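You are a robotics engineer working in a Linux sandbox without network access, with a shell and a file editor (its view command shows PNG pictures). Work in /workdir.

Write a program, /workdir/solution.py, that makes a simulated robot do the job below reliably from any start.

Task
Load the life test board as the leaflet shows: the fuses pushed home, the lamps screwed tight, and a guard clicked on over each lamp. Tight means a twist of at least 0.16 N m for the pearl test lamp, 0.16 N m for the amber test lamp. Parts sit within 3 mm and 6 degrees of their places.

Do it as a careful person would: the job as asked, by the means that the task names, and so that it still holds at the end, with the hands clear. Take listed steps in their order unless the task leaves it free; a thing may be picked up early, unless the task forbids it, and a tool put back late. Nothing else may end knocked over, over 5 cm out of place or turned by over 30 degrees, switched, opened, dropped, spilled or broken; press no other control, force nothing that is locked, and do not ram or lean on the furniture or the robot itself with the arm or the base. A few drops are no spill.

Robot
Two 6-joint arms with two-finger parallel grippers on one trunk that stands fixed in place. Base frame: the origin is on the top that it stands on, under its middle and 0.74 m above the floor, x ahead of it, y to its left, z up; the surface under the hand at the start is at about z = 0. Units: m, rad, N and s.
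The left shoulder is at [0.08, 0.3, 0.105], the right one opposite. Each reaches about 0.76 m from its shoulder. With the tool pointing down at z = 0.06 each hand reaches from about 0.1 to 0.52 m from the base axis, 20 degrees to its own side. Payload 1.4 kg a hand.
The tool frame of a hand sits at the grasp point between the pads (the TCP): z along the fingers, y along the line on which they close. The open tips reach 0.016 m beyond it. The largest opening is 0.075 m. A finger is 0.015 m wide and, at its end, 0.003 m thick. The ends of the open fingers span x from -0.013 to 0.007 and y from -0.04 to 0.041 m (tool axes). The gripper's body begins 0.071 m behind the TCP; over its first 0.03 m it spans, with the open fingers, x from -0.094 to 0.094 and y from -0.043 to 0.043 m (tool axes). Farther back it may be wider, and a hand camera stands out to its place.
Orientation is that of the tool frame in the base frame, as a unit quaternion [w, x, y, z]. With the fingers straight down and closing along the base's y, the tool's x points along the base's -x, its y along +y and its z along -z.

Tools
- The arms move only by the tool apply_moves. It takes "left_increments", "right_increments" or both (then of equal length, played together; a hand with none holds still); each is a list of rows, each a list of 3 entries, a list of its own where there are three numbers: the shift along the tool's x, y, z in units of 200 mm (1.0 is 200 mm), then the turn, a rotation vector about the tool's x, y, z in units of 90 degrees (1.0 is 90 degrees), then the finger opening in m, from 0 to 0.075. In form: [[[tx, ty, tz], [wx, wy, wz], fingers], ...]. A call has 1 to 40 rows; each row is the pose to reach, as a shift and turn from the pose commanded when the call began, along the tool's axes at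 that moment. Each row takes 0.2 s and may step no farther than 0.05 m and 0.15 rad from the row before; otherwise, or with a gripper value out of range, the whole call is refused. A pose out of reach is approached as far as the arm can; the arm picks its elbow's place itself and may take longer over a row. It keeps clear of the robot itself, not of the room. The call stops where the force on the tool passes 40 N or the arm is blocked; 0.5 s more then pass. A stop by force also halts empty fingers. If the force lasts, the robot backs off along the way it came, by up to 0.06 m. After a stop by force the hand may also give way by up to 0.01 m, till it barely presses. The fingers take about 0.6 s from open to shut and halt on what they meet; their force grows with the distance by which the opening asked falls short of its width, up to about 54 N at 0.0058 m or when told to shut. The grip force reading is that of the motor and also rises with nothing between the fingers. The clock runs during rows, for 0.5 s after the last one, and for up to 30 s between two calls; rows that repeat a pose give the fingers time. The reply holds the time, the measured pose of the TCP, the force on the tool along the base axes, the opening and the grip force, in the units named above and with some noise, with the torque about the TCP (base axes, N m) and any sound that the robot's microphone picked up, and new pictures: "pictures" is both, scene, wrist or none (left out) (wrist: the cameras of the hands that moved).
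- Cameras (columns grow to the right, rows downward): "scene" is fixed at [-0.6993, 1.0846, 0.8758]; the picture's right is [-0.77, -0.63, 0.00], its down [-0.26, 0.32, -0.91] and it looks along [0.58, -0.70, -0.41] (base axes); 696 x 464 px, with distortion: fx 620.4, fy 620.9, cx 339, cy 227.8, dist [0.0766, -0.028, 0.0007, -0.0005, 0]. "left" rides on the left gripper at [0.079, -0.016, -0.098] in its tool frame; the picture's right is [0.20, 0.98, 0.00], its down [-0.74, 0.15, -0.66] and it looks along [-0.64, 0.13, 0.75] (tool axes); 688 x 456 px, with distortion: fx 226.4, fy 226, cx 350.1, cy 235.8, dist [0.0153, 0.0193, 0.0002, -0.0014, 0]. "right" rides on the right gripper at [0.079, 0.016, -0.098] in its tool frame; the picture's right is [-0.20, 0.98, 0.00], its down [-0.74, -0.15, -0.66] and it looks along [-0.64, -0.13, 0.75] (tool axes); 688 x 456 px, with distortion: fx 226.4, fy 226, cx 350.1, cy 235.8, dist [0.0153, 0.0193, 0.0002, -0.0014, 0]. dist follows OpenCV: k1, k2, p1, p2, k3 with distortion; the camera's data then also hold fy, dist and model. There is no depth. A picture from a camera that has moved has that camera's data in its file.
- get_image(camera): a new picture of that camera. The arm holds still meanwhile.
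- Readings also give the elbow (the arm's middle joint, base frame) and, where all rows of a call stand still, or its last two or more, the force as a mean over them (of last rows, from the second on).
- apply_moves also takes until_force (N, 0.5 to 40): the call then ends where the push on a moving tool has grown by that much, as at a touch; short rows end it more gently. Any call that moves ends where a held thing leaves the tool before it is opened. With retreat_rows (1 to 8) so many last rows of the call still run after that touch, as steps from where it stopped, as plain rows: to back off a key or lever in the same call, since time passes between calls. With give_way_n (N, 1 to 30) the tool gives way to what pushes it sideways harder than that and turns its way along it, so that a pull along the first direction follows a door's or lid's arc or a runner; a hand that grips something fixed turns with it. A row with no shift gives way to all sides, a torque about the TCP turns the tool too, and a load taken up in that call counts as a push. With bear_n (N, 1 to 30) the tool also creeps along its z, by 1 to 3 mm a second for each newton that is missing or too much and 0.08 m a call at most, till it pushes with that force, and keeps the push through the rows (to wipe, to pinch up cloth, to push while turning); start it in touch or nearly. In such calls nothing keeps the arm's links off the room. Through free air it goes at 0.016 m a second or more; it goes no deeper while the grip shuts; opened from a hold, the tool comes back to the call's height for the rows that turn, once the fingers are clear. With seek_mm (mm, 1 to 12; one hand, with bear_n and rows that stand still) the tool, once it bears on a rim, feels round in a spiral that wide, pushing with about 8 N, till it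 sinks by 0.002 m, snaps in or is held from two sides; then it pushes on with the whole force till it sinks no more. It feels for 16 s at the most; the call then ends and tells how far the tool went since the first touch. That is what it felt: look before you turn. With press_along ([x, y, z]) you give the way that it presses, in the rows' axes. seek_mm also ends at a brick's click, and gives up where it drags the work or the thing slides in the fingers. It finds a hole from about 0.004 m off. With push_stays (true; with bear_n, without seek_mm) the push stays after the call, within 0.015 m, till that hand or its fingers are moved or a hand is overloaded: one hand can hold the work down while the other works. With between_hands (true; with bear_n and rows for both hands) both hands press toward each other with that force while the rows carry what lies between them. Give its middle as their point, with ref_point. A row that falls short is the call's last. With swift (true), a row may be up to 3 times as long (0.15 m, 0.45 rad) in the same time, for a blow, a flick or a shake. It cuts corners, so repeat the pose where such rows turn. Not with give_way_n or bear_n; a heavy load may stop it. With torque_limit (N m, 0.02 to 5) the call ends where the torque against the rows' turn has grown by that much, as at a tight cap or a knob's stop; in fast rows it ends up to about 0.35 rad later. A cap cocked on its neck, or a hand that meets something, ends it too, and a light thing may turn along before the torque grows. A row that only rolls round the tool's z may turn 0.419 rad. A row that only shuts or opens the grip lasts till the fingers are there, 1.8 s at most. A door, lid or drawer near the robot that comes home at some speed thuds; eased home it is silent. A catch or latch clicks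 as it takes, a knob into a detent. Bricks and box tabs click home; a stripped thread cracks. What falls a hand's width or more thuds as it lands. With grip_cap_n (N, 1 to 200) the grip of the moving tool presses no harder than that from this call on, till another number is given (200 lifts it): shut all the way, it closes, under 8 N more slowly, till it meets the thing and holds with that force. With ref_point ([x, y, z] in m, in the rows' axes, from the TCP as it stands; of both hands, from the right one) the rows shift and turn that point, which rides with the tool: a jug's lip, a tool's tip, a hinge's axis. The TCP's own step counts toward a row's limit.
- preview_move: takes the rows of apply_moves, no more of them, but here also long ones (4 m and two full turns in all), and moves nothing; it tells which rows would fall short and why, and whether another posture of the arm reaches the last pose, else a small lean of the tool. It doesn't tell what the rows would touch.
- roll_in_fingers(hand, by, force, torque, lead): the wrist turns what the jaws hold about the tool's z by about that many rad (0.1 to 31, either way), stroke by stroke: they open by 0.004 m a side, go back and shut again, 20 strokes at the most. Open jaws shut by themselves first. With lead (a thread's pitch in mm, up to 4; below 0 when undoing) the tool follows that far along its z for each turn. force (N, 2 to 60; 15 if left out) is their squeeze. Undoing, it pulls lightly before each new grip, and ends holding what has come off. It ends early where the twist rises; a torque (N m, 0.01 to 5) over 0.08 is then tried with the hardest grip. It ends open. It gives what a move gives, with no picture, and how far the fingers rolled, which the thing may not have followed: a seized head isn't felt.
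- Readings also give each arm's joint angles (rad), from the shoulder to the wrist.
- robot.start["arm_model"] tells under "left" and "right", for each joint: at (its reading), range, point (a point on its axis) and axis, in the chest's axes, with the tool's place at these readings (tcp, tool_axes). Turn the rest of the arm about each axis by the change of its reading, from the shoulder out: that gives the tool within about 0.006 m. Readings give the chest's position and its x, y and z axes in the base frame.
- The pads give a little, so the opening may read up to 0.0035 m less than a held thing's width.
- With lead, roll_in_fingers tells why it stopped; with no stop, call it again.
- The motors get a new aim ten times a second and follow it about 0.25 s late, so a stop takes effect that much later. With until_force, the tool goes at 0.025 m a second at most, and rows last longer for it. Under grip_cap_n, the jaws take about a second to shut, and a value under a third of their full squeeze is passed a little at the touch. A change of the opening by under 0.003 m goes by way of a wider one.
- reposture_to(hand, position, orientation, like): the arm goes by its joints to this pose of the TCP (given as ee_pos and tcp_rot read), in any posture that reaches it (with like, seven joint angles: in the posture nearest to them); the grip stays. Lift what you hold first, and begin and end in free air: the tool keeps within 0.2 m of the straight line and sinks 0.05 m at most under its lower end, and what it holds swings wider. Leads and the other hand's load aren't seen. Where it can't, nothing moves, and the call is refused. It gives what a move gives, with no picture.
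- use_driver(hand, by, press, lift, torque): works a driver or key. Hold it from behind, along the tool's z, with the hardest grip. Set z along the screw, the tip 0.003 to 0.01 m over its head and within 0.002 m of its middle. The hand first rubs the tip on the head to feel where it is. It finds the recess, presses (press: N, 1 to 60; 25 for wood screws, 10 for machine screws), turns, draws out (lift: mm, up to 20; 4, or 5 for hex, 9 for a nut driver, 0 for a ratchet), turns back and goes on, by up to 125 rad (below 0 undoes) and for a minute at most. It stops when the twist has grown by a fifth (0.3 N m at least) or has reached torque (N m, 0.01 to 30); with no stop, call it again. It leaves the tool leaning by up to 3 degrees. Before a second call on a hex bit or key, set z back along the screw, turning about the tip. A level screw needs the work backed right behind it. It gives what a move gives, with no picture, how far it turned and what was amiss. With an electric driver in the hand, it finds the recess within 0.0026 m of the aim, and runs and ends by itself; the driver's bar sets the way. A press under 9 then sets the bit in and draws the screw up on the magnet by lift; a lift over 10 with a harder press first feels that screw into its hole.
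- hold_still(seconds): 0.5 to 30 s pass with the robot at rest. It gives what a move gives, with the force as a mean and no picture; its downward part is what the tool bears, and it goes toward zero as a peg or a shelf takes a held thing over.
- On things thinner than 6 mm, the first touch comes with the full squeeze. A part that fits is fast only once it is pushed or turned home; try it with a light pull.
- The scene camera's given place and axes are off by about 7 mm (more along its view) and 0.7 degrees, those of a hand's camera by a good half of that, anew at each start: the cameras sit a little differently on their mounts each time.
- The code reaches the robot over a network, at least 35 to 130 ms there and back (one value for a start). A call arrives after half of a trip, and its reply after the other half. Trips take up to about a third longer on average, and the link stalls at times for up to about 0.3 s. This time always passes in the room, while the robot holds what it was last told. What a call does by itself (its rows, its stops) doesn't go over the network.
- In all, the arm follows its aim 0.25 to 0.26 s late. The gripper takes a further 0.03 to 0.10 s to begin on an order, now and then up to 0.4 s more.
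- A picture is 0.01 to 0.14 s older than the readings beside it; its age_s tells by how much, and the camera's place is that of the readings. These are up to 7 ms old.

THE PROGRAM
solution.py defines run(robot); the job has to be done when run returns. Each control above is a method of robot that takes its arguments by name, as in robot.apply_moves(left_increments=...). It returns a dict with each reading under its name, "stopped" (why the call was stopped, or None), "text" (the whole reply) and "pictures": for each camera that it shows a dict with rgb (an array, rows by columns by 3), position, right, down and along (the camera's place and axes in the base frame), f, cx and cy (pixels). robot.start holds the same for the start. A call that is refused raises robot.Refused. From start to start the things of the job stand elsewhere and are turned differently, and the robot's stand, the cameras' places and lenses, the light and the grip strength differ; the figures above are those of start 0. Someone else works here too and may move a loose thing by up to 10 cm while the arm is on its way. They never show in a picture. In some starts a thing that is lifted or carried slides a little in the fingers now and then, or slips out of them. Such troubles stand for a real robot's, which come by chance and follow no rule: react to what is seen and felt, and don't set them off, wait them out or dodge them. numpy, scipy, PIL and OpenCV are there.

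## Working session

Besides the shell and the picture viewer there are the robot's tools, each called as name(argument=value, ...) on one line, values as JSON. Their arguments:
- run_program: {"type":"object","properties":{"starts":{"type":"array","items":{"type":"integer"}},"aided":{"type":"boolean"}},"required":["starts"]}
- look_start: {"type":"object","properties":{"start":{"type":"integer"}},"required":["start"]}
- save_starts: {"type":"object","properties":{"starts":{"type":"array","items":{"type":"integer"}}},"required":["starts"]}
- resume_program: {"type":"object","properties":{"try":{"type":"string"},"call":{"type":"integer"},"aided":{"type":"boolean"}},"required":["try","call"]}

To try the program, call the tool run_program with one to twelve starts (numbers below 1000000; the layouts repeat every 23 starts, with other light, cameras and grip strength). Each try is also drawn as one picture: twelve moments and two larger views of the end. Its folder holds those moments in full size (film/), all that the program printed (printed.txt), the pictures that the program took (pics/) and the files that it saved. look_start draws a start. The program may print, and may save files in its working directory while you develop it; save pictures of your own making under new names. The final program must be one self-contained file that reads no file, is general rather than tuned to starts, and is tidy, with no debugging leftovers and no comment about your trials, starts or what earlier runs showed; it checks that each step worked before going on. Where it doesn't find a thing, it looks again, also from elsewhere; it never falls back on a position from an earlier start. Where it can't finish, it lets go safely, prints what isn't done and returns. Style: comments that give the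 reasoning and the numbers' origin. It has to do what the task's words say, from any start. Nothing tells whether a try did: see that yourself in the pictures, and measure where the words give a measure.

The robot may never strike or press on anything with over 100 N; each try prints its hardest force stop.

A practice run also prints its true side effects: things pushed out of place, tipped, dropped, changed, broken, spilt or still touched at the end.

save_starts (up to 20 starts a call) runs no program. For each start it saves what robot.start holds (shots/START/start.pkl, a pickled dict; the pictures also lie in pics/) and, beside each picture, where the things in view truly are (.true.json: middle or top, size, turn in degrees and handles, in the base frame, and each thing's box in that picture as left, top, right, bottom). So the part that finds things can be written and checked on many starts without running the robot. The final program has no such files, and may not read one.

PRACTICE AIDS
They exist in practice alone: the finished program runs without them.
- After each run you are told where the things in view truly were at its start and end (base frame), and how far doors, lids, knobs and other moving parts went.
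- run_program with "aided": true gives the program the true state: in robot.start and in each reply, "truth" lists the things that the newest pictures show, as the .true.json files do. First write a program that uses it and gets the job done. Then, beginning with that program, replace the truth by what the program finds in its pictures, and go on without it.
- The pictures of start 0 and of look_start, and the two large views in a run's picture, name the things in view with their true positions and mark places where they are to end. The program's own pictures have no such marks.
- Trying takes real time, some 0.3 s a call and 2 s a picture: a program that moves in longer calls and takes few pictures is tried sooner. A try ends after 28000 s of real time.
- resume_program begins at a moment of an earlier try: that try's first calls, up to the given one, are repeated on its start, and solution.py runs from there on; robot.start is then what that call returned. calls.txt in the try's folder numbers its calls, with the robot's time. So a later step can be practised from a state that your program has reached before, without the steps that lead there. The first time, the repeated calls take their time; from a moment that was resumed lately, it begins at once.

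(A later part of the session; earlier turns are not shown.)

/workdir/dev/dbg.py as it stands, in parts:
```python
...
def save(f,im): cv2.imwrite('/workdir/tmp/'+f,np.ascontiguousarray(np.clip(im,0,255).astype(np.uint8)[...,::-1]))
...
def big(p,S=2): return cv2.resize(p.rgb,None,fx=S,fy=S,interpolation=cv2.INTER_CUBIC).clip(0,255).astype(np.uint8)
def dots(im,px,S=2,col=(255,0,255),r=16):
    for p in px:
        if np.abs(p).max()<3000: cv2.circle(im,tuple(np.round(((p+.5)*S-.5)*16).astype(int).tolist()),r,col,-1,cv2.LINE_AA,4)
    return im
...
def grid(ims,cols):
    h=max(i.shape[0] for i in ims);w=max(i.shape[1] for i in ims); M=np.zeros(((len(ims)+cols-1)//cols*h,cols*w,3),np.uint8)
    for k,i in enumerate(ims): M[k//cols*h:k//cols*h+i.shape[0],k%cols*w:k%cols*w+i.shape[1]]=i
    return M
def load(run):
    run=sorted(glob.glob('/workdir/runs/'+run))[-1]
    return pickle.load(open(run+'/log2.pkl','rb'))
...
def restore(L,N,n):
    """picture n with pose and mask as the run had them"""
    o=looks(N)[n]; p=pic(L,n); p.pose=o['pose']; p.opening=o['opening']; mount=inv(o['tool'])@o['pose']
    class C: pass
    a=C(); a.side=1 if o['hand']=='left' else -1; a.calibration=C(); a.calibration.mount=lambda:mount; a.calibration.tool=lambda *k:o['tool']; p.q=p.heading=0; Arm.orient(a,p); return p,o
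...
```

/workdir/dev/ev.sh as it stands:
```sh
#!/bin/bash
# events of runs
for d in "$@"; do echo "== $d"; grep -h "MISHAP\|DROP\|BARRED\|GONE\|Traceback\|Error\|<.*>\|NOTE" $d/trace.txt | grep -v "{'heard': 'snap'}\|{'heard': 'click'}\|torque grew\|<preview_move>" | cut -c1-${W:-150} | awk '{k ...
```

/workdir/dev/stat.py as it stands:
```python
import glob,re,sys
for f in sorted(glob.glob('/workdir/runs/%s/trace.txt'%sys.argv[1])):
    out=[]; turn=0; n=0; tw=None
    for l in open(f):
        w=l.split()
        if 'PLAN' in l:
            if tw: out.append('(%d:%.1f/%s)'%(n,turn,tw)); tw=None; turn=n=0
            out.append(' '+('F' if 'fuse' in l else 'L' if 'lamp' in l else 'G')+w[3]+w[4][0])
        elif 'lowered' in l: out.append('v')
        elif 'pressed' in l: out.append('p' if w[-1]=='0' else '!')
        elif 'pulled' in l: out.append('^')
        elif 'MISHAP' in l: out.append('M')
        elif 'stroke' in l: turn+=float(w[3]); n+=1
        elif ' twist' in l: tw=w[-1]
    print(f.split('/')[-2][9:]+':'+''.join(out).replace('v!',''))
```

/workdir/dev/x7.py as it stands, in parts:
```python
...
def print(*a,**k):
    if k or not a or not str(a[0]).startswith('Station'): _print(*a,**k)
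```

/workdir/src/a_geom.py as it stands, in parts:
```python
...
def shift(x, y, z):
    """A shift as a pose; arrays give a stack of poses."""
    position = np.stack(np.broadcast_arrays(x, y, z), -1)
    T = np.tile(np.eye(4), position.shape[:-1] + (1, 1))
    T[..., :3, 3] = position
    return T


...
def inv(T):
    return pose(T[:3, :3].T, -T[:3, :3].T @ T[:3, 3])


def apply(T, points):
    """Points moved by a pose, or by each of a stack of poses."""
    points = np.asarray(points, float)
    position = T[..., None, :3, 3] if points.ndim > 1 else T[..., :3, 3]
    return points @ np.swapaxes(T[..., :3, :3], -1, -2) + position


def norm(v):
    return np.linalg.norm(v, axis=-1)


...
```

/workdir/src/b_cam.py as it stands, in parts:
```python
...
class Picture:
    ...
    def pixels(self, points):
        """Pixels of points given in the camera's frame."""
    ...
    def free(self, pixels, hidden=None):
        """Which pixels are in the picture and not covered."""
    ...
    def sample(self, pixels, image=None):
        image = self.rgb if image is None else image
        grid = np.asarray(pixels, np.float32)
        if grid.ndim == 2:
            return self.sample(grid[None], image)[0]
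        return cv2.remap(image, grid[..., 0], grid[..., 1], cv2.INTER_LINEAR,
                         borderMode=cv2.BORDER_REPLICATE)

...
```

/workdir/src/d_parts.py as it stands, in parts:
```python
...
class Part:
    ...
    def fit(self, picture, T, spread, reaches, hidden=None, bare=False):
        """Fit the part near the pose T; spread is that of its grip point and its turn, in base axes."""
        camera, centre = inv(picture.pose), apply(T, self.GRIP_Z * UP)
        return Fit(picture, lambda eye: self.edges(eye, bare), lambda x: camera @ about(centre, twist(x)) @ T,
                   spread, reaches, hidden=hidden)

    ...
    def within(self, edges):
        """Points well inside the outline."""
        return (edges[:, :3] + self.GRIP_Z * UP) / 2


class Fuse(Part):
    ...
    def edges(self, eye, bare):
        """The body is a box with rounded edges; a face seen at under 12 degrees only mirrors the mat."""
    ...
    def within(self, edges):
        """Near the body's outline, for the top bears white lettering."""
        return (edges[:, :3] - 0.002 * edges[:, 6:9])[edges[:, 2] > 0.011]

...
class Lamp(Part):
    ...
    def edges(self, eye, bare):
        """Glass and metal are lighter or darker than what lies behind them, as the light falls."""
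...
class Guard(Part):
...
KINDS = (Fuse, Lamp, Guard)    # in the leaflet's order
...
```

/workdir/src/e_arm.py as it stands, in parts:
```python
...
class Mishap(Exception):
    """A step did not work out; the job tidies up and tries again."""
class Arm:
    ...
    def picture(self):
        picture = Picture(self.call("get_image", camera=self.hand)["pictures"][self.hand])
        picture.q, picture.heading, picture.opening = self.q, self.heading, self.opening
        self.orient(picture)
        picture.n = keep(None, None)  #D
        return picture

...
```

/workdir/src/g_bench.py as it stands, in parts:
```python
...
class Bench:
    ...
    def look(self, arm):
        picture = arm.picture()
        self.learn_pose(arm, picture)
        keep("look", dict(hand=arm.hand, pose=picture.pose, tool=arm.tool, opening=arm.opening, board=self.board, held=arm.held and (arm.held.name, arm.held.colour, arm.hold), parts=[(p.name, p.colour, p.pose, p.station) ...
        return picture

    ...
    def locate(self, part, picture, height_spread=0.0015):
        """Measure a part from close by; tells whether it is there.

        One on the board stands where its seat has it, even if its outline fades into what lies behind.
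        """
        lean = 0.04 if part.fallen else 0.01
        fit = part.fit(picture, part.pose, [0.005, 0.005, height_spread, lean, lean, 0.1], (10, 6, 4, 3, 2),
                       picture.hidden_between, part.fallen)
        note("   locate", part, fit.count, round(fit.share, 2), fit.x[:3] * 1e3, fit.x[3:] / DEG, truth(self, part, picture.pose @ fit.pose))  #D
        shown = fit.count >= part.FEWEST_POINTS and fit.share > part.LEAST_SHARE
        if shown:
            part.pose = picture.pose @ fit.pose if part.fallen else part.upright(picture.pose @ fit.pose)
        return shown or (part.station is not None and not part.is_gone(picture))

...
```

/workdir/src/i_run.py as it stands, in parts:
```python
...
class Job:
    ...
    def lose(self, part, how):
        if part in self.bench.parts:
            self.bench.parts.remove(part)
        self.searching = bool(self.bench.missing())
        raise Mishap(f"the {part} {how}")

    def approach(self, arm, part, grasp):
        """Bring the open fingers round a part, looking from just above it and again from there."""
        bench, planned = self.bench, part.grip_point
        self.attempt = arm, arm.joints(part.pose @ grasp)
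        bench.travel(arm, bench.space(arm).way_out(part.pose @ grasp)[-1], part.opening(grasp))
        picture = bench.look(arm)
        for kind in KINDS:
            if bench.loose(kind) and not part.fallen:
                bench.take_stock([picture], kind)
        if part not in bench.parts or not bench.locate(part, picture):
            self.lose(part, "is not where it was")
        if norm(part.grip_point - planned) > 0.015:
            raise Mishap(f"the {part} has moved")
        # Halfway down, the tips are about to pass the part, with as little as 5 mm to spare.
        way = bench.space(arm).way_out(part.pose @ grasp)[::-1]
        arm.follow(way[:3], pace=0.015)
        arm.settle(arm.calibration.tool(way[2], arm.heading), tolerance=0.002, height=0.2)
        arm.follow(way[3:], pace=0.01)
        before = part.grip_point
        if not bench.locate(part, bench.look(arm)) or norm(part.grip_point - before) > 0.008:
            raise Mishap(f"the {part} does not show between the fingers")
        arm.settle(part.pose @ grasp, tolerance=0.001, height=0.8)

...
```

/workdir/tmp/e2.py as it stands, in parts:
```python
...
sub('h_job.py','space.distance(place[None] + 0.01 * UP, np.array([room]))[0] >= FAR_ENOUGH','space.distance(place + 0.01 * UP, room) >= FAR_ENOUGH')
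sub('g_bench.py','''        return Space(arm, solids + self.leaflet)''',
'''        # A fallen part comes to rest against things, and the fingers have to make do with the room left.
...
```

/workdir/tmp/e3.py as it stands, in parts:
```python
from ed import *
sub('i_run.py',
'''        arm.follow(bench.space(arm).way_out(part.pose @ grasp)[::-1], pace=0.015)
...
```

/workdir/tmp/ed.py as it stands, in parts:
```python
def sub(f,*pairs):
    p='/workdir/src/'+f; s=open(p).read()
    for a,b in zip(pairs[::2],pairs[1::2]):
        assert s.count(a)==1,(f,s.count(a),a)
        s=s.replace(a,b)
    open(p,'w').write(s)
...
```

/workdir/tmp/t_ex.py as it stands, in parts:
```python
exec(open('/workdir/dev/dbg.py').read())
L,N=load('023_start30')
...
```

```bash
cd /workdir; python3 dev/stat.py '026*'; W=170 N=12 dev/ev.sh runs/026_start{92,93,98,99,100,101,102}
```

```text
100: F5r F4r F3r F1r F2r L1rv(5:15.6/0.56) L2rv(6:15.3/0.62) L3rv(5:15.5/0.65) L4rMv(5:15.5/0.52) L5rv(5:15.5/0.55) G5r G4r G3r G2r G1l
101: F5r F4r F3r F1r F1r F1rM F1r F1r F2r L1rv(6:15.4/0.58) L2rv(5:15.4/0.51) L3rv(5:15.5/0.59) L4rv(5:15.5/0.52) L5rv(5:15.6/0.52) G5r G4r G3r G2r G1l
102: F5r F4r F3r F1r F1r F1r F2r L1rv(5:15.5/0.57) L2rv(5:15.5/0.42) L3rv(5:15.5/0.56) L4rv(5:15.4/0.55) L5rv(6:15.3/0.54) G5r G4r G3r G2r G1lM G1l
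103: F1l F5l F2l F4l F3l L1lv(5:15.4/0.54) L2lv(5:15.4/0.52) L3rv(5:15.4/0.45) L4rv(6:15.3/0.49) L5rv(5:15.5/0.53) G5l G4l G3l G2l G1l
92: F5r F4r F1r F3rMM F3lM F3lM F3rvv F3rv F3r F2r L1rv(5:15.5/0.52) L2rv(6:15.3/0.55) L3rv(5:15.6/0.59) L4rv(5:15.5/0.56) L5rv(5:15.4/0.45) G5r G4r G3r G2r G1l
93: F1l F5r F2r F4r F3r L1rv(5:15.5/0.55) L2rv(5:15.4/0.46) L3rv(5:15.5/0.42) L4rv(5:15.5/0.49) L5rv(5:15.5/0.48) G5r G4rMM G4lM G4lM G4lv G4r G3l G2l G1l
94: F5l F5l F1l F4l F4l F2l F3l L1lv(5:15.5/0.54) L2lv(5:15.6/0.53) L3lv(5:15.4/0.54) L4lv(5:15.5/0.54) L5lv(5:15.6/0.49) G5l G4l G3l G2l G1l
95: F5r F4r F3r F1r F2r L1rv(5:15.4/0.66) L2rv(5:15.5/0.55) L3rv(5:15.5/0.65) L4rv(5:15.5/0.44) L5rv(5:15.5/0.56) G5r G4r G3r G2r G1l
96: F1l F2l F5r F3l F4r L1rv L1lv(4:15.5/0.42) L2rv(6:15.3/0.51) L3rv(5:15.5/0.54) L4rv(5:15.5/0.67) L5rv(5:15.5/0.41) G5l G4l G3l G2l G1l
97: F1l F5r F2l F4r F3r L1rv(5:15.4/0.45) L2rv(6:15.3/0.49) L3rv(11:15.4/0.68) L4rv(5:15.5/0.51) L5rv(5:15.5/0.46) G5r G4l G3l G2l G1l
98: F1l F2l F3l F5r F4l L1lM L1lv(6:15.4/0.57) L2lv(5:15.6/0.56) L3r L3rv(5:15.5/0.47) L4r L4r L4rv(5:15.5/0.67) L5rv(4:15.6/0.54) G5l G4l G3l G2l G1l
99: F1l F5r F2l F4l F3l L1rv L1lv(5:15.4/0.46) L2rv(5:15.5/0.63) L3rv(5:15.5/0.52) L4rv(6:15.4/0.55) L5rv(6:15.3/0.43) G5l G4l G3l G2lM G1l
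== runs/026_start92
[114 172s]    <apply_moves> {'stopped': 'stopped in row 8 (right hand): the held thing left the tool; the commanded pose is now the measured one', 'stopped in row 8 (righ
[115 173s] MISHAP the right arm was stopped in row 8 (right hand): the held thing left the tool; the commanded pose is now the measured one
[116 174s] DROP red fuse [ 245.7 -178.8  109. ]
[116 174s] MISHAP the red fuse slipped out of the fingers
[163 278s] MISHAP the red fuse does not show between the fingers
   x2
== runs/026_start93
[620 1105s]    <apply_moves> {'stopped': 'stopped in row 11 (right hand): the held thing left the tool; the commanded pose is now the measured one', 'heard': 'thud', 'sto
[621 1106s] MISHAP the right arm was stopped in row 11 (right hand): the held thing left the tool; the commanded pose is now the measured one
[622 1107s] DROP guard [253.  129.9 282.1]
[622 1107s] MISHAP the guard slipped out of the fingers
[654 1205s] MISHAP the guard is not where it was
[690 1304s] MISHAP the guard does not show between the fingers
== runs/026_start98
[158 247s] MISHAP the pearl lamp does not show between the fingers
[341 576s]    BARRED [ 0.2 -0.5  2.2  0.9 -0.2 -0.3]
[432 752s]    BARRED [ 0.3 -0.5  2.2  1.5  0.3  1.4]
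[433 752s]    BARRED [ 0.3 -0.5  2.2  1.4 -0.3 -1.3]
== runs/026_start99
[83 153s]    GONE guard [186.3 304.9] 1.74 False
[792 1408s] MISHAP no guard is known that a hand can bring
== runs/026_start100
[444 783s] MISHAP the right hand does not get to its place
== runs/026_start101
[98 152s]    BARRED [ 0.8 -0.5  2.3  1.3  0.  -0.6]
[99 152s]    BARRED [ 0.9 -0.3  2.2  1.4  0.1 -0.5]
[116 177s] MISHAP the right hand does not get to its place
[118 179s]    BARRED [ 0.7 -0.6  2.3  1.3 -0.1 -0.8]
== runs/026_start102
[96 141s]    BARRED [ 0.4 -0.3  2.3  1.4 -0.1  0.7]
[97 141s]    BARRED [ 0.5 -0.5  2.3  1.3 -0.   0.8]
[689 1164s]    GONE guard [442.8 103.3] 5.41 False
[689 1164s] MISHAP the guard is not where it was
```

```bash
cd /workdir && cat > tmp/t_g.py <<'E'
exec(open('/workdir/dev/dbg.py').read())
ims=[]
L,N=load('026_start99'); p,o=restore(L,N,83)
g=Guard('black',shift(.1863,.3049,0)); local=inv(p.pose)@g.pose
pts=apply(local,g.within(g.edges(inv(local)[:3,3],False))); px=p.pixels(pts)
print(norm(local[:3,3]),p.free(px).mean(),p.sample(px).round()[::6])
ims.append(dots(big(p,1),px,1,r=8))
L,N=load('026_start98'); p,o=restore(L,N,158); ims.append(big(p,1))
save('m.png',grid(ims,2))
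E
OMP_NUM_THREADS=1 python3 tmp/t_g.py; grep -n "^\[15[0-8] " runs/026_start98/trace.txt | grep -v settle | cut -c1-200;  grep -n "^\[4\(3[5-9]\|4[0-4]\) " runs/026_start100/trace.txt | cut -c1-200
```

```text
0.2479798140897073 1.0 [[ 28. 138. 103.]
 [ 35. 145. 110.]
 [ 32. 139. 106.]
 [ 32. 141. 107.]
 [ 32. 152. 114.]
 [ 27. 139. 105.]
 [ 29. 147. 111.]
 [ 42. 153. 119.]
 [ 29. 140. 106.]
 [ 29. 137. 104.]
 [ 35. 167. 125.]
 [ 35. 167. 125.]
 [ 35. 167. 125.]
 [ 32. 140. 107.]
 [ 35. 167. 125.]]
152:[151 237s]    board left (365, 0.97) [-0.5 -0.7 -0.3] [-0.   0.1 -0.1]
153:[151 237s]    locate red fuse 34 1.0 [-0.6 -0.   1.7] [0.  0.1 0.1] 
154:[151 237s] PLAN 1 left pearl lamp [ 210.4 -253.6] yaw -75 tilt 40 to 0 [333.  318.3]  cost 12.7
155:[152 237s]    <preview_move> {'every row is in reach': ''}
156:[154 242s]    board left (0, 0.0) [0. 0. 0.] [0. 0. 0.]
157:[154 242s]    locate pearl lamp 29 0.83 [-0.2  0.4  0.2] [-0.   0.1 -0. ] 
160:[158 247s]    board left (0, 0.0) [0. 0. 0.] [0. 0. 0.]
161:[158 247s]    locate pearl lamp 13 0.37 [-5.1 11.4  0.1] [-0.  0.  0.] 
162:[158 247s] MISHAP the pearl lamp does not show between the fingers
384:[435 771s]       settle [-1.2 -0.1 -2.6] [-1.4 -8.2 -0. ] [-2.5 11.5  4.8  7.4 -6.6  8.6]
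385:[436 772s]       settle [-0.5 -0.2 -1. ] [-1.4 -8.6 -0.1] [ -1.  -14.    3.3   5.5  -4.4  12.5]
386:[437 774s]       settle [-0.4  0.  -1.1] [-1.4 -8.6 -0.4] [-0.8 -8.7  1.9  3.8 -2.9  9.8]
387:[438 775s]       settle [-0.4  0.  -1.1] [-1.4 -8.6 -0.4] [-0.5 -5.2  1.1  2.3 -1.7 10.7]
388:[439 776s]       settle [-0.4 -0.  -1.1] [-1.4 -8.6 -0.4] [ 0.1 -3.1  0.7  1.4 -1.  13.9]
389:[440 778s]       settle [-0.5 -0.2 -1.1] [-1.5 -8.5 -0.7] [-0.9 -3.7  2.1 -1.1 -2.7 12.9]
390:[441 779s]       settle [-0.5 -0.2 -1. ] [-1.5 -8.5 -0.7] [-0.5 -2.2  1.7 -1.  -1.6 13.6]
391:[442 781s]       settle [-0.4  0.1 -1.3] [-1.4 -8.5 -0.8] [ 1.4 16.3  0.   0.7  1.  14.2]
392:[443 782s]       settle [-0.5  0.1 -1.5] [-1.4 -8.4 -0.7] [  0.6   7.9   1.   -0.6   0.8 -11.2]
393:[444 783s] MISHAP the right hand does not get to its place
```

View /workdir/tmp/m.png

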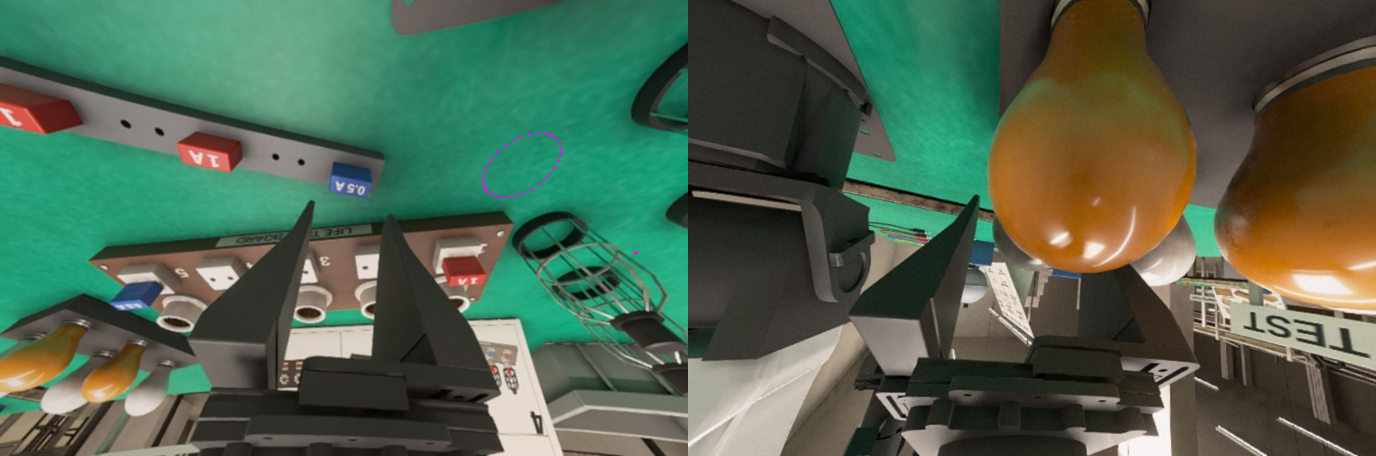

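```bash
cd /workdir; grep -H "GONE" runs/0{18,22,26}_*/trace.txt | cut -c1-140;  for d in runs/0{22,26}_*; do grep -H "NEW" $d/trace.txt | grep -v "\[26 " | cut -c1-140; done; grep -E "EXAMINED|NEW|MISHAP|GONE|strays|PLAN|lowered|touched|pressed|pulled" runs/026_start92/trace.txt | sed -n '/^\[11[0-9] /,/^\[27[0-9] /p' | cut -c1-170; echo;  grep -E "EXAMINED|NEW|MISHAP|GONE|strays|PLAN|lowered|touched|pressed|pulled|locate" runs/026_start93/trace.txt | sed -n '/^\[62[0-9] /,/^\[7[3-9][0-9] /p' | cut -c1-170
```

```text
runs/018_start16/trace.txt:[111 174s]    GONE red fuse [148.9 148.3] 2.82 False
runs/018_start17/trace.txt:[176 278s]    GONE red fuse [192.9 -57.7] 4.5 False
runs/018_start17/trace.txt:[176 278s]    GONE blue fuse [ 200.1 -115. ] 4.19 False
runs/018_start6/trace.txt:[484 836s]    GONE guard [286.3 541.7] 3.35 True
runs/022_start42/trace.txt:[606 1092s]    GONE guard [212.4 169.9] 4.01 False
runs/022_start51/trace.txt:[744 1301s]    GONE guard [164.2 396.5] 1.6 False
runs/026_start102/trace.txt:[689 1164s]    GONE guard [442.8 103.3] 5.41 False
runs/026_start103/trace.txt:[623 1097s]    GONE guard [291.4 462.5] 4.39 False
runs/026_start99/trace.txt:[83 153s]    GONE guard [186.3 304.9] 1.74 False
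runs/022_start42/trace.txt:[606 1092s]    NEW guard [141.1 159.5] 0.53
runs/022_start51/trace.txt:[766 1334s]    NEW guard [176.9 310. ] 1.69
runs/026_start102/trace.txt:[689 1164s]    NEW guard [491.9 181.2] 0.56
runs/026_start103/trace.txt:[623 1097s]    NEW guard [334.9 550.8] 0.69
runs/026_start92/trace.txt:[142 216s]    NEW red fuse [125.1 -91.3] 0.24
runs/026_start99/trace.txt:[813 1441s]    NEW guard [140.5 389.4] 1.45
[115 173s] MISHAP the right arm was stopped in row 8 (right hand): the held thing left the tool; the commanded pose is now the measured one
[116 174s] MISHAP the red fuse slipped out of the fingers
[142 216s]    NEW red fuse [125.1 -91.3] 0.24
[148 234s]    EXAMINED red fuse 0.42 (array([ 96.7, -97.4,  13.4]), '')
[148 234s]    strays red [1.0]
[154 252s]    EXAMINED red fuse 0.9 (array([  98.8, -104.2,    7.1]), '')
[154 252s] PLAN 3 left red fuse [  98.8 -104.2] yaw 180 tilt -58 to 1 [ 260.4 -124.1]  cost 16.1
[163 278s] MISHAP the red fuse does not show between the fingers
[164 280s] PLAN 3 left red fuse [ 103.8 -104. ] yaw 180 tilt -58 to 1 [ 260.4 -124.1]  cost 20.8
[170 286s] MISHAP the red fuse does not show between the fingers
[171 288s] PLAN 3 right red fuse [ 101.9 -101.1] yaw 0 tilt 70 to None [ -27. -590.] lying cost 27.7
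[194 332s]    lowered [-0.4  2.   5.4] [ 0.5  1.  -0.2] [0.7 0.  4.4]
[195 334s]    touched 5.086858763753827 [0.4 0.  5.7]
[201 343s]    lowered [-1.2  4.4  1.9] [ 0.5  0.  -0.2] [1.3 0.3 3.9]
[202 345s]    touched 1.5106788921562158 [0.9 0.8 4.1]
[206 349s] PLAN 3 right red fuse [ -27.7 -583.9] yaw 0 tilt 52 to 1 [ 260.4 -124.1]  cost 7.9
[227 379s]    lowered [4.6 0.3 1.9] [ 0.7 -1.3 -0.5] [1.1 0.  1. ]
[228 381s]    touched -0.14901664225444936 [ 0.3 -0.5  2. ]
[232 385s] PLAN 3 right red fuse [ 264.9 -124.4] yaw 0 tilt -10 to 2 [ 259.7 -204.1]  cost -2.3
[250 408s]    lowered [ 0.9 -0.4  6.2] [ 0.4 -0.4 -0.5] [1.5 0.1 6.4]
[251 411s]    pressed -0.12369463262307603 [2.  0.3 4.7] 1
[255 415s] PLAN 2 right blue fuse [ 188.8 -202.6] yaw 0 tilt -10 to 1 [ 260.4 -124.1]  cost 4.4
[272 435s]    lowered [-0.1  1.   6.9] [-0.   0.2 -0.1] [1.6 0.4 6.5]

[621 1106s] MISHAP the right arm was stopped in row 11 (right hand): the held thing left the tool; the commanded pose is now the measured one
[622 1107s] MISHAP the guard slipped out of the fingers
[644 1147s]    strays black [0.72, 0.12, 0.24, 0.0, 0.14, 0.33, 0.15, 0.29, 0.19, 0.19, 0.34, 0.23, 0.17, 0.19, 0.0]
[651 1196s]    EXAMINED guard 0.53 (array([211.1, 120.2,  31.7]), '')
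[651 1196s] PLAN 4 left guard [211.1 120.2] yaw 0 tilt 70 to None [330. 460.]  cost 12.5
[654 1205s]    locate guard 28 0.72 [-0.4 -0.  -0.1] [ 0.4 -0.2 -0.1] 
[654 1205s] MISHAP the guard is not where it was
[677 1243s]    strays black [0.71, 0.11, 0.17, 0.28, 0.17, 0.31, 0.0, 0.15, 0.2, 0.26, 0.23, 0.24, 0.0, 0.22, 0.09]
[684 1292s]    EXAMINED guard 0.53 (array([211.1, 120.1,  32. ]), '')
[684 1292s] PLAN 4 left guard [211.1 120.1] yaw 0 tilt 70 to None [330. 460.]  cost 13.9
[687 1300s]    locate guard 31 0.82 [-0.3  0.1 -0.1] [ 0.3 -0.1  0. ] 
[690 1304s]    locate guard 29 0.64 [0.2 0.2 0.3] [-0.3  0.2  0.1] 
[690 1304s] MISHAP the guard does not show between the fingers
[691 1306s] PLAN 4 left guard [210.7 120.2] yaw 15 tilt 70 to None [330. 460.]  cost 15.0
[694 1308s]    locate guard 42 0.78 [ 0.4 -0.2 -0.3] [ 0.1 -0.   0.3] 
[697 1312s]    locate guard 30 0.73 [0.1 0.1 0. ] [-0.3  0.1  0. ] 
[711 1337s]    lowered [5.2 2.9 4.5] [ 0.9 -0.9  0.3] [-1.3 -1.4  3.3]
[712 1341s]    touched 4.2990574153714824 [-1.   0.4  3.2]
[716 1345s]    locate guard 34 0.87 [-0.2  0.1  3.2] [ 0.4  0.3 -0. ] 
[716 1345s] PLAN 4 right guard [162.2 272. ] yaw 105 tilt 42 to 3 [ 327.3 -177.1]  cost 16.9
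[721 1358s]    locate guard 69 0.8 [ 0.1 -0.6  0.4] [ 0.7  0.1 -0. ] 
[725 1363s]    locate guard 65 0.76 [-1.7 -0.8  0.9] [0.9 0.1 0. ] 
[740 1388s]    lowered [2.1 0.1 1.2] [ 0.  -0.5  0. ] [0.7 1.3 1.5]
```

```bash
cd /workdir/tmp && python3 - <<'E'
from ed import *
sub('i_run.py','''        picture = bench.look(arm)
        for kind in KINDS:
''','''        picture, known = bench.look(arm), len(bench.parts)
        for kind in KINDS:
''','''            self.lose(part, "is not where it was")
''','''            self.lose(part, "is not where it was")
        if len(bench.parts) < known:
            self.searching = True
            raise Mishap("another part has been moved, and may now stand in the way")
''')
sub('g_bench.py','''        shown = fit.count >= part.FEWEST_POINTS and fit.share > part.LEAST_SHARE
        if shown:
            part.pose = picture.pose''','''        # Seen from the side, a fallen part has less of an outline.
        shown = fit.count >= part.FEWEST_POINTS * (0.7 if part.fallen else 1) and fit.share > part.LEAST_SHARE
        if shown:
            part.pose = picture.pose''')
E
cd /workdir; python3 dev/final.py | tail -2; cp -r src tmp/src_027; dev/mk.sh
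```

```text
2195 lines; over 120: []
blank runs: 0 leftovers: []
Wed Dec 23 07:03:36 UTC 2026
```

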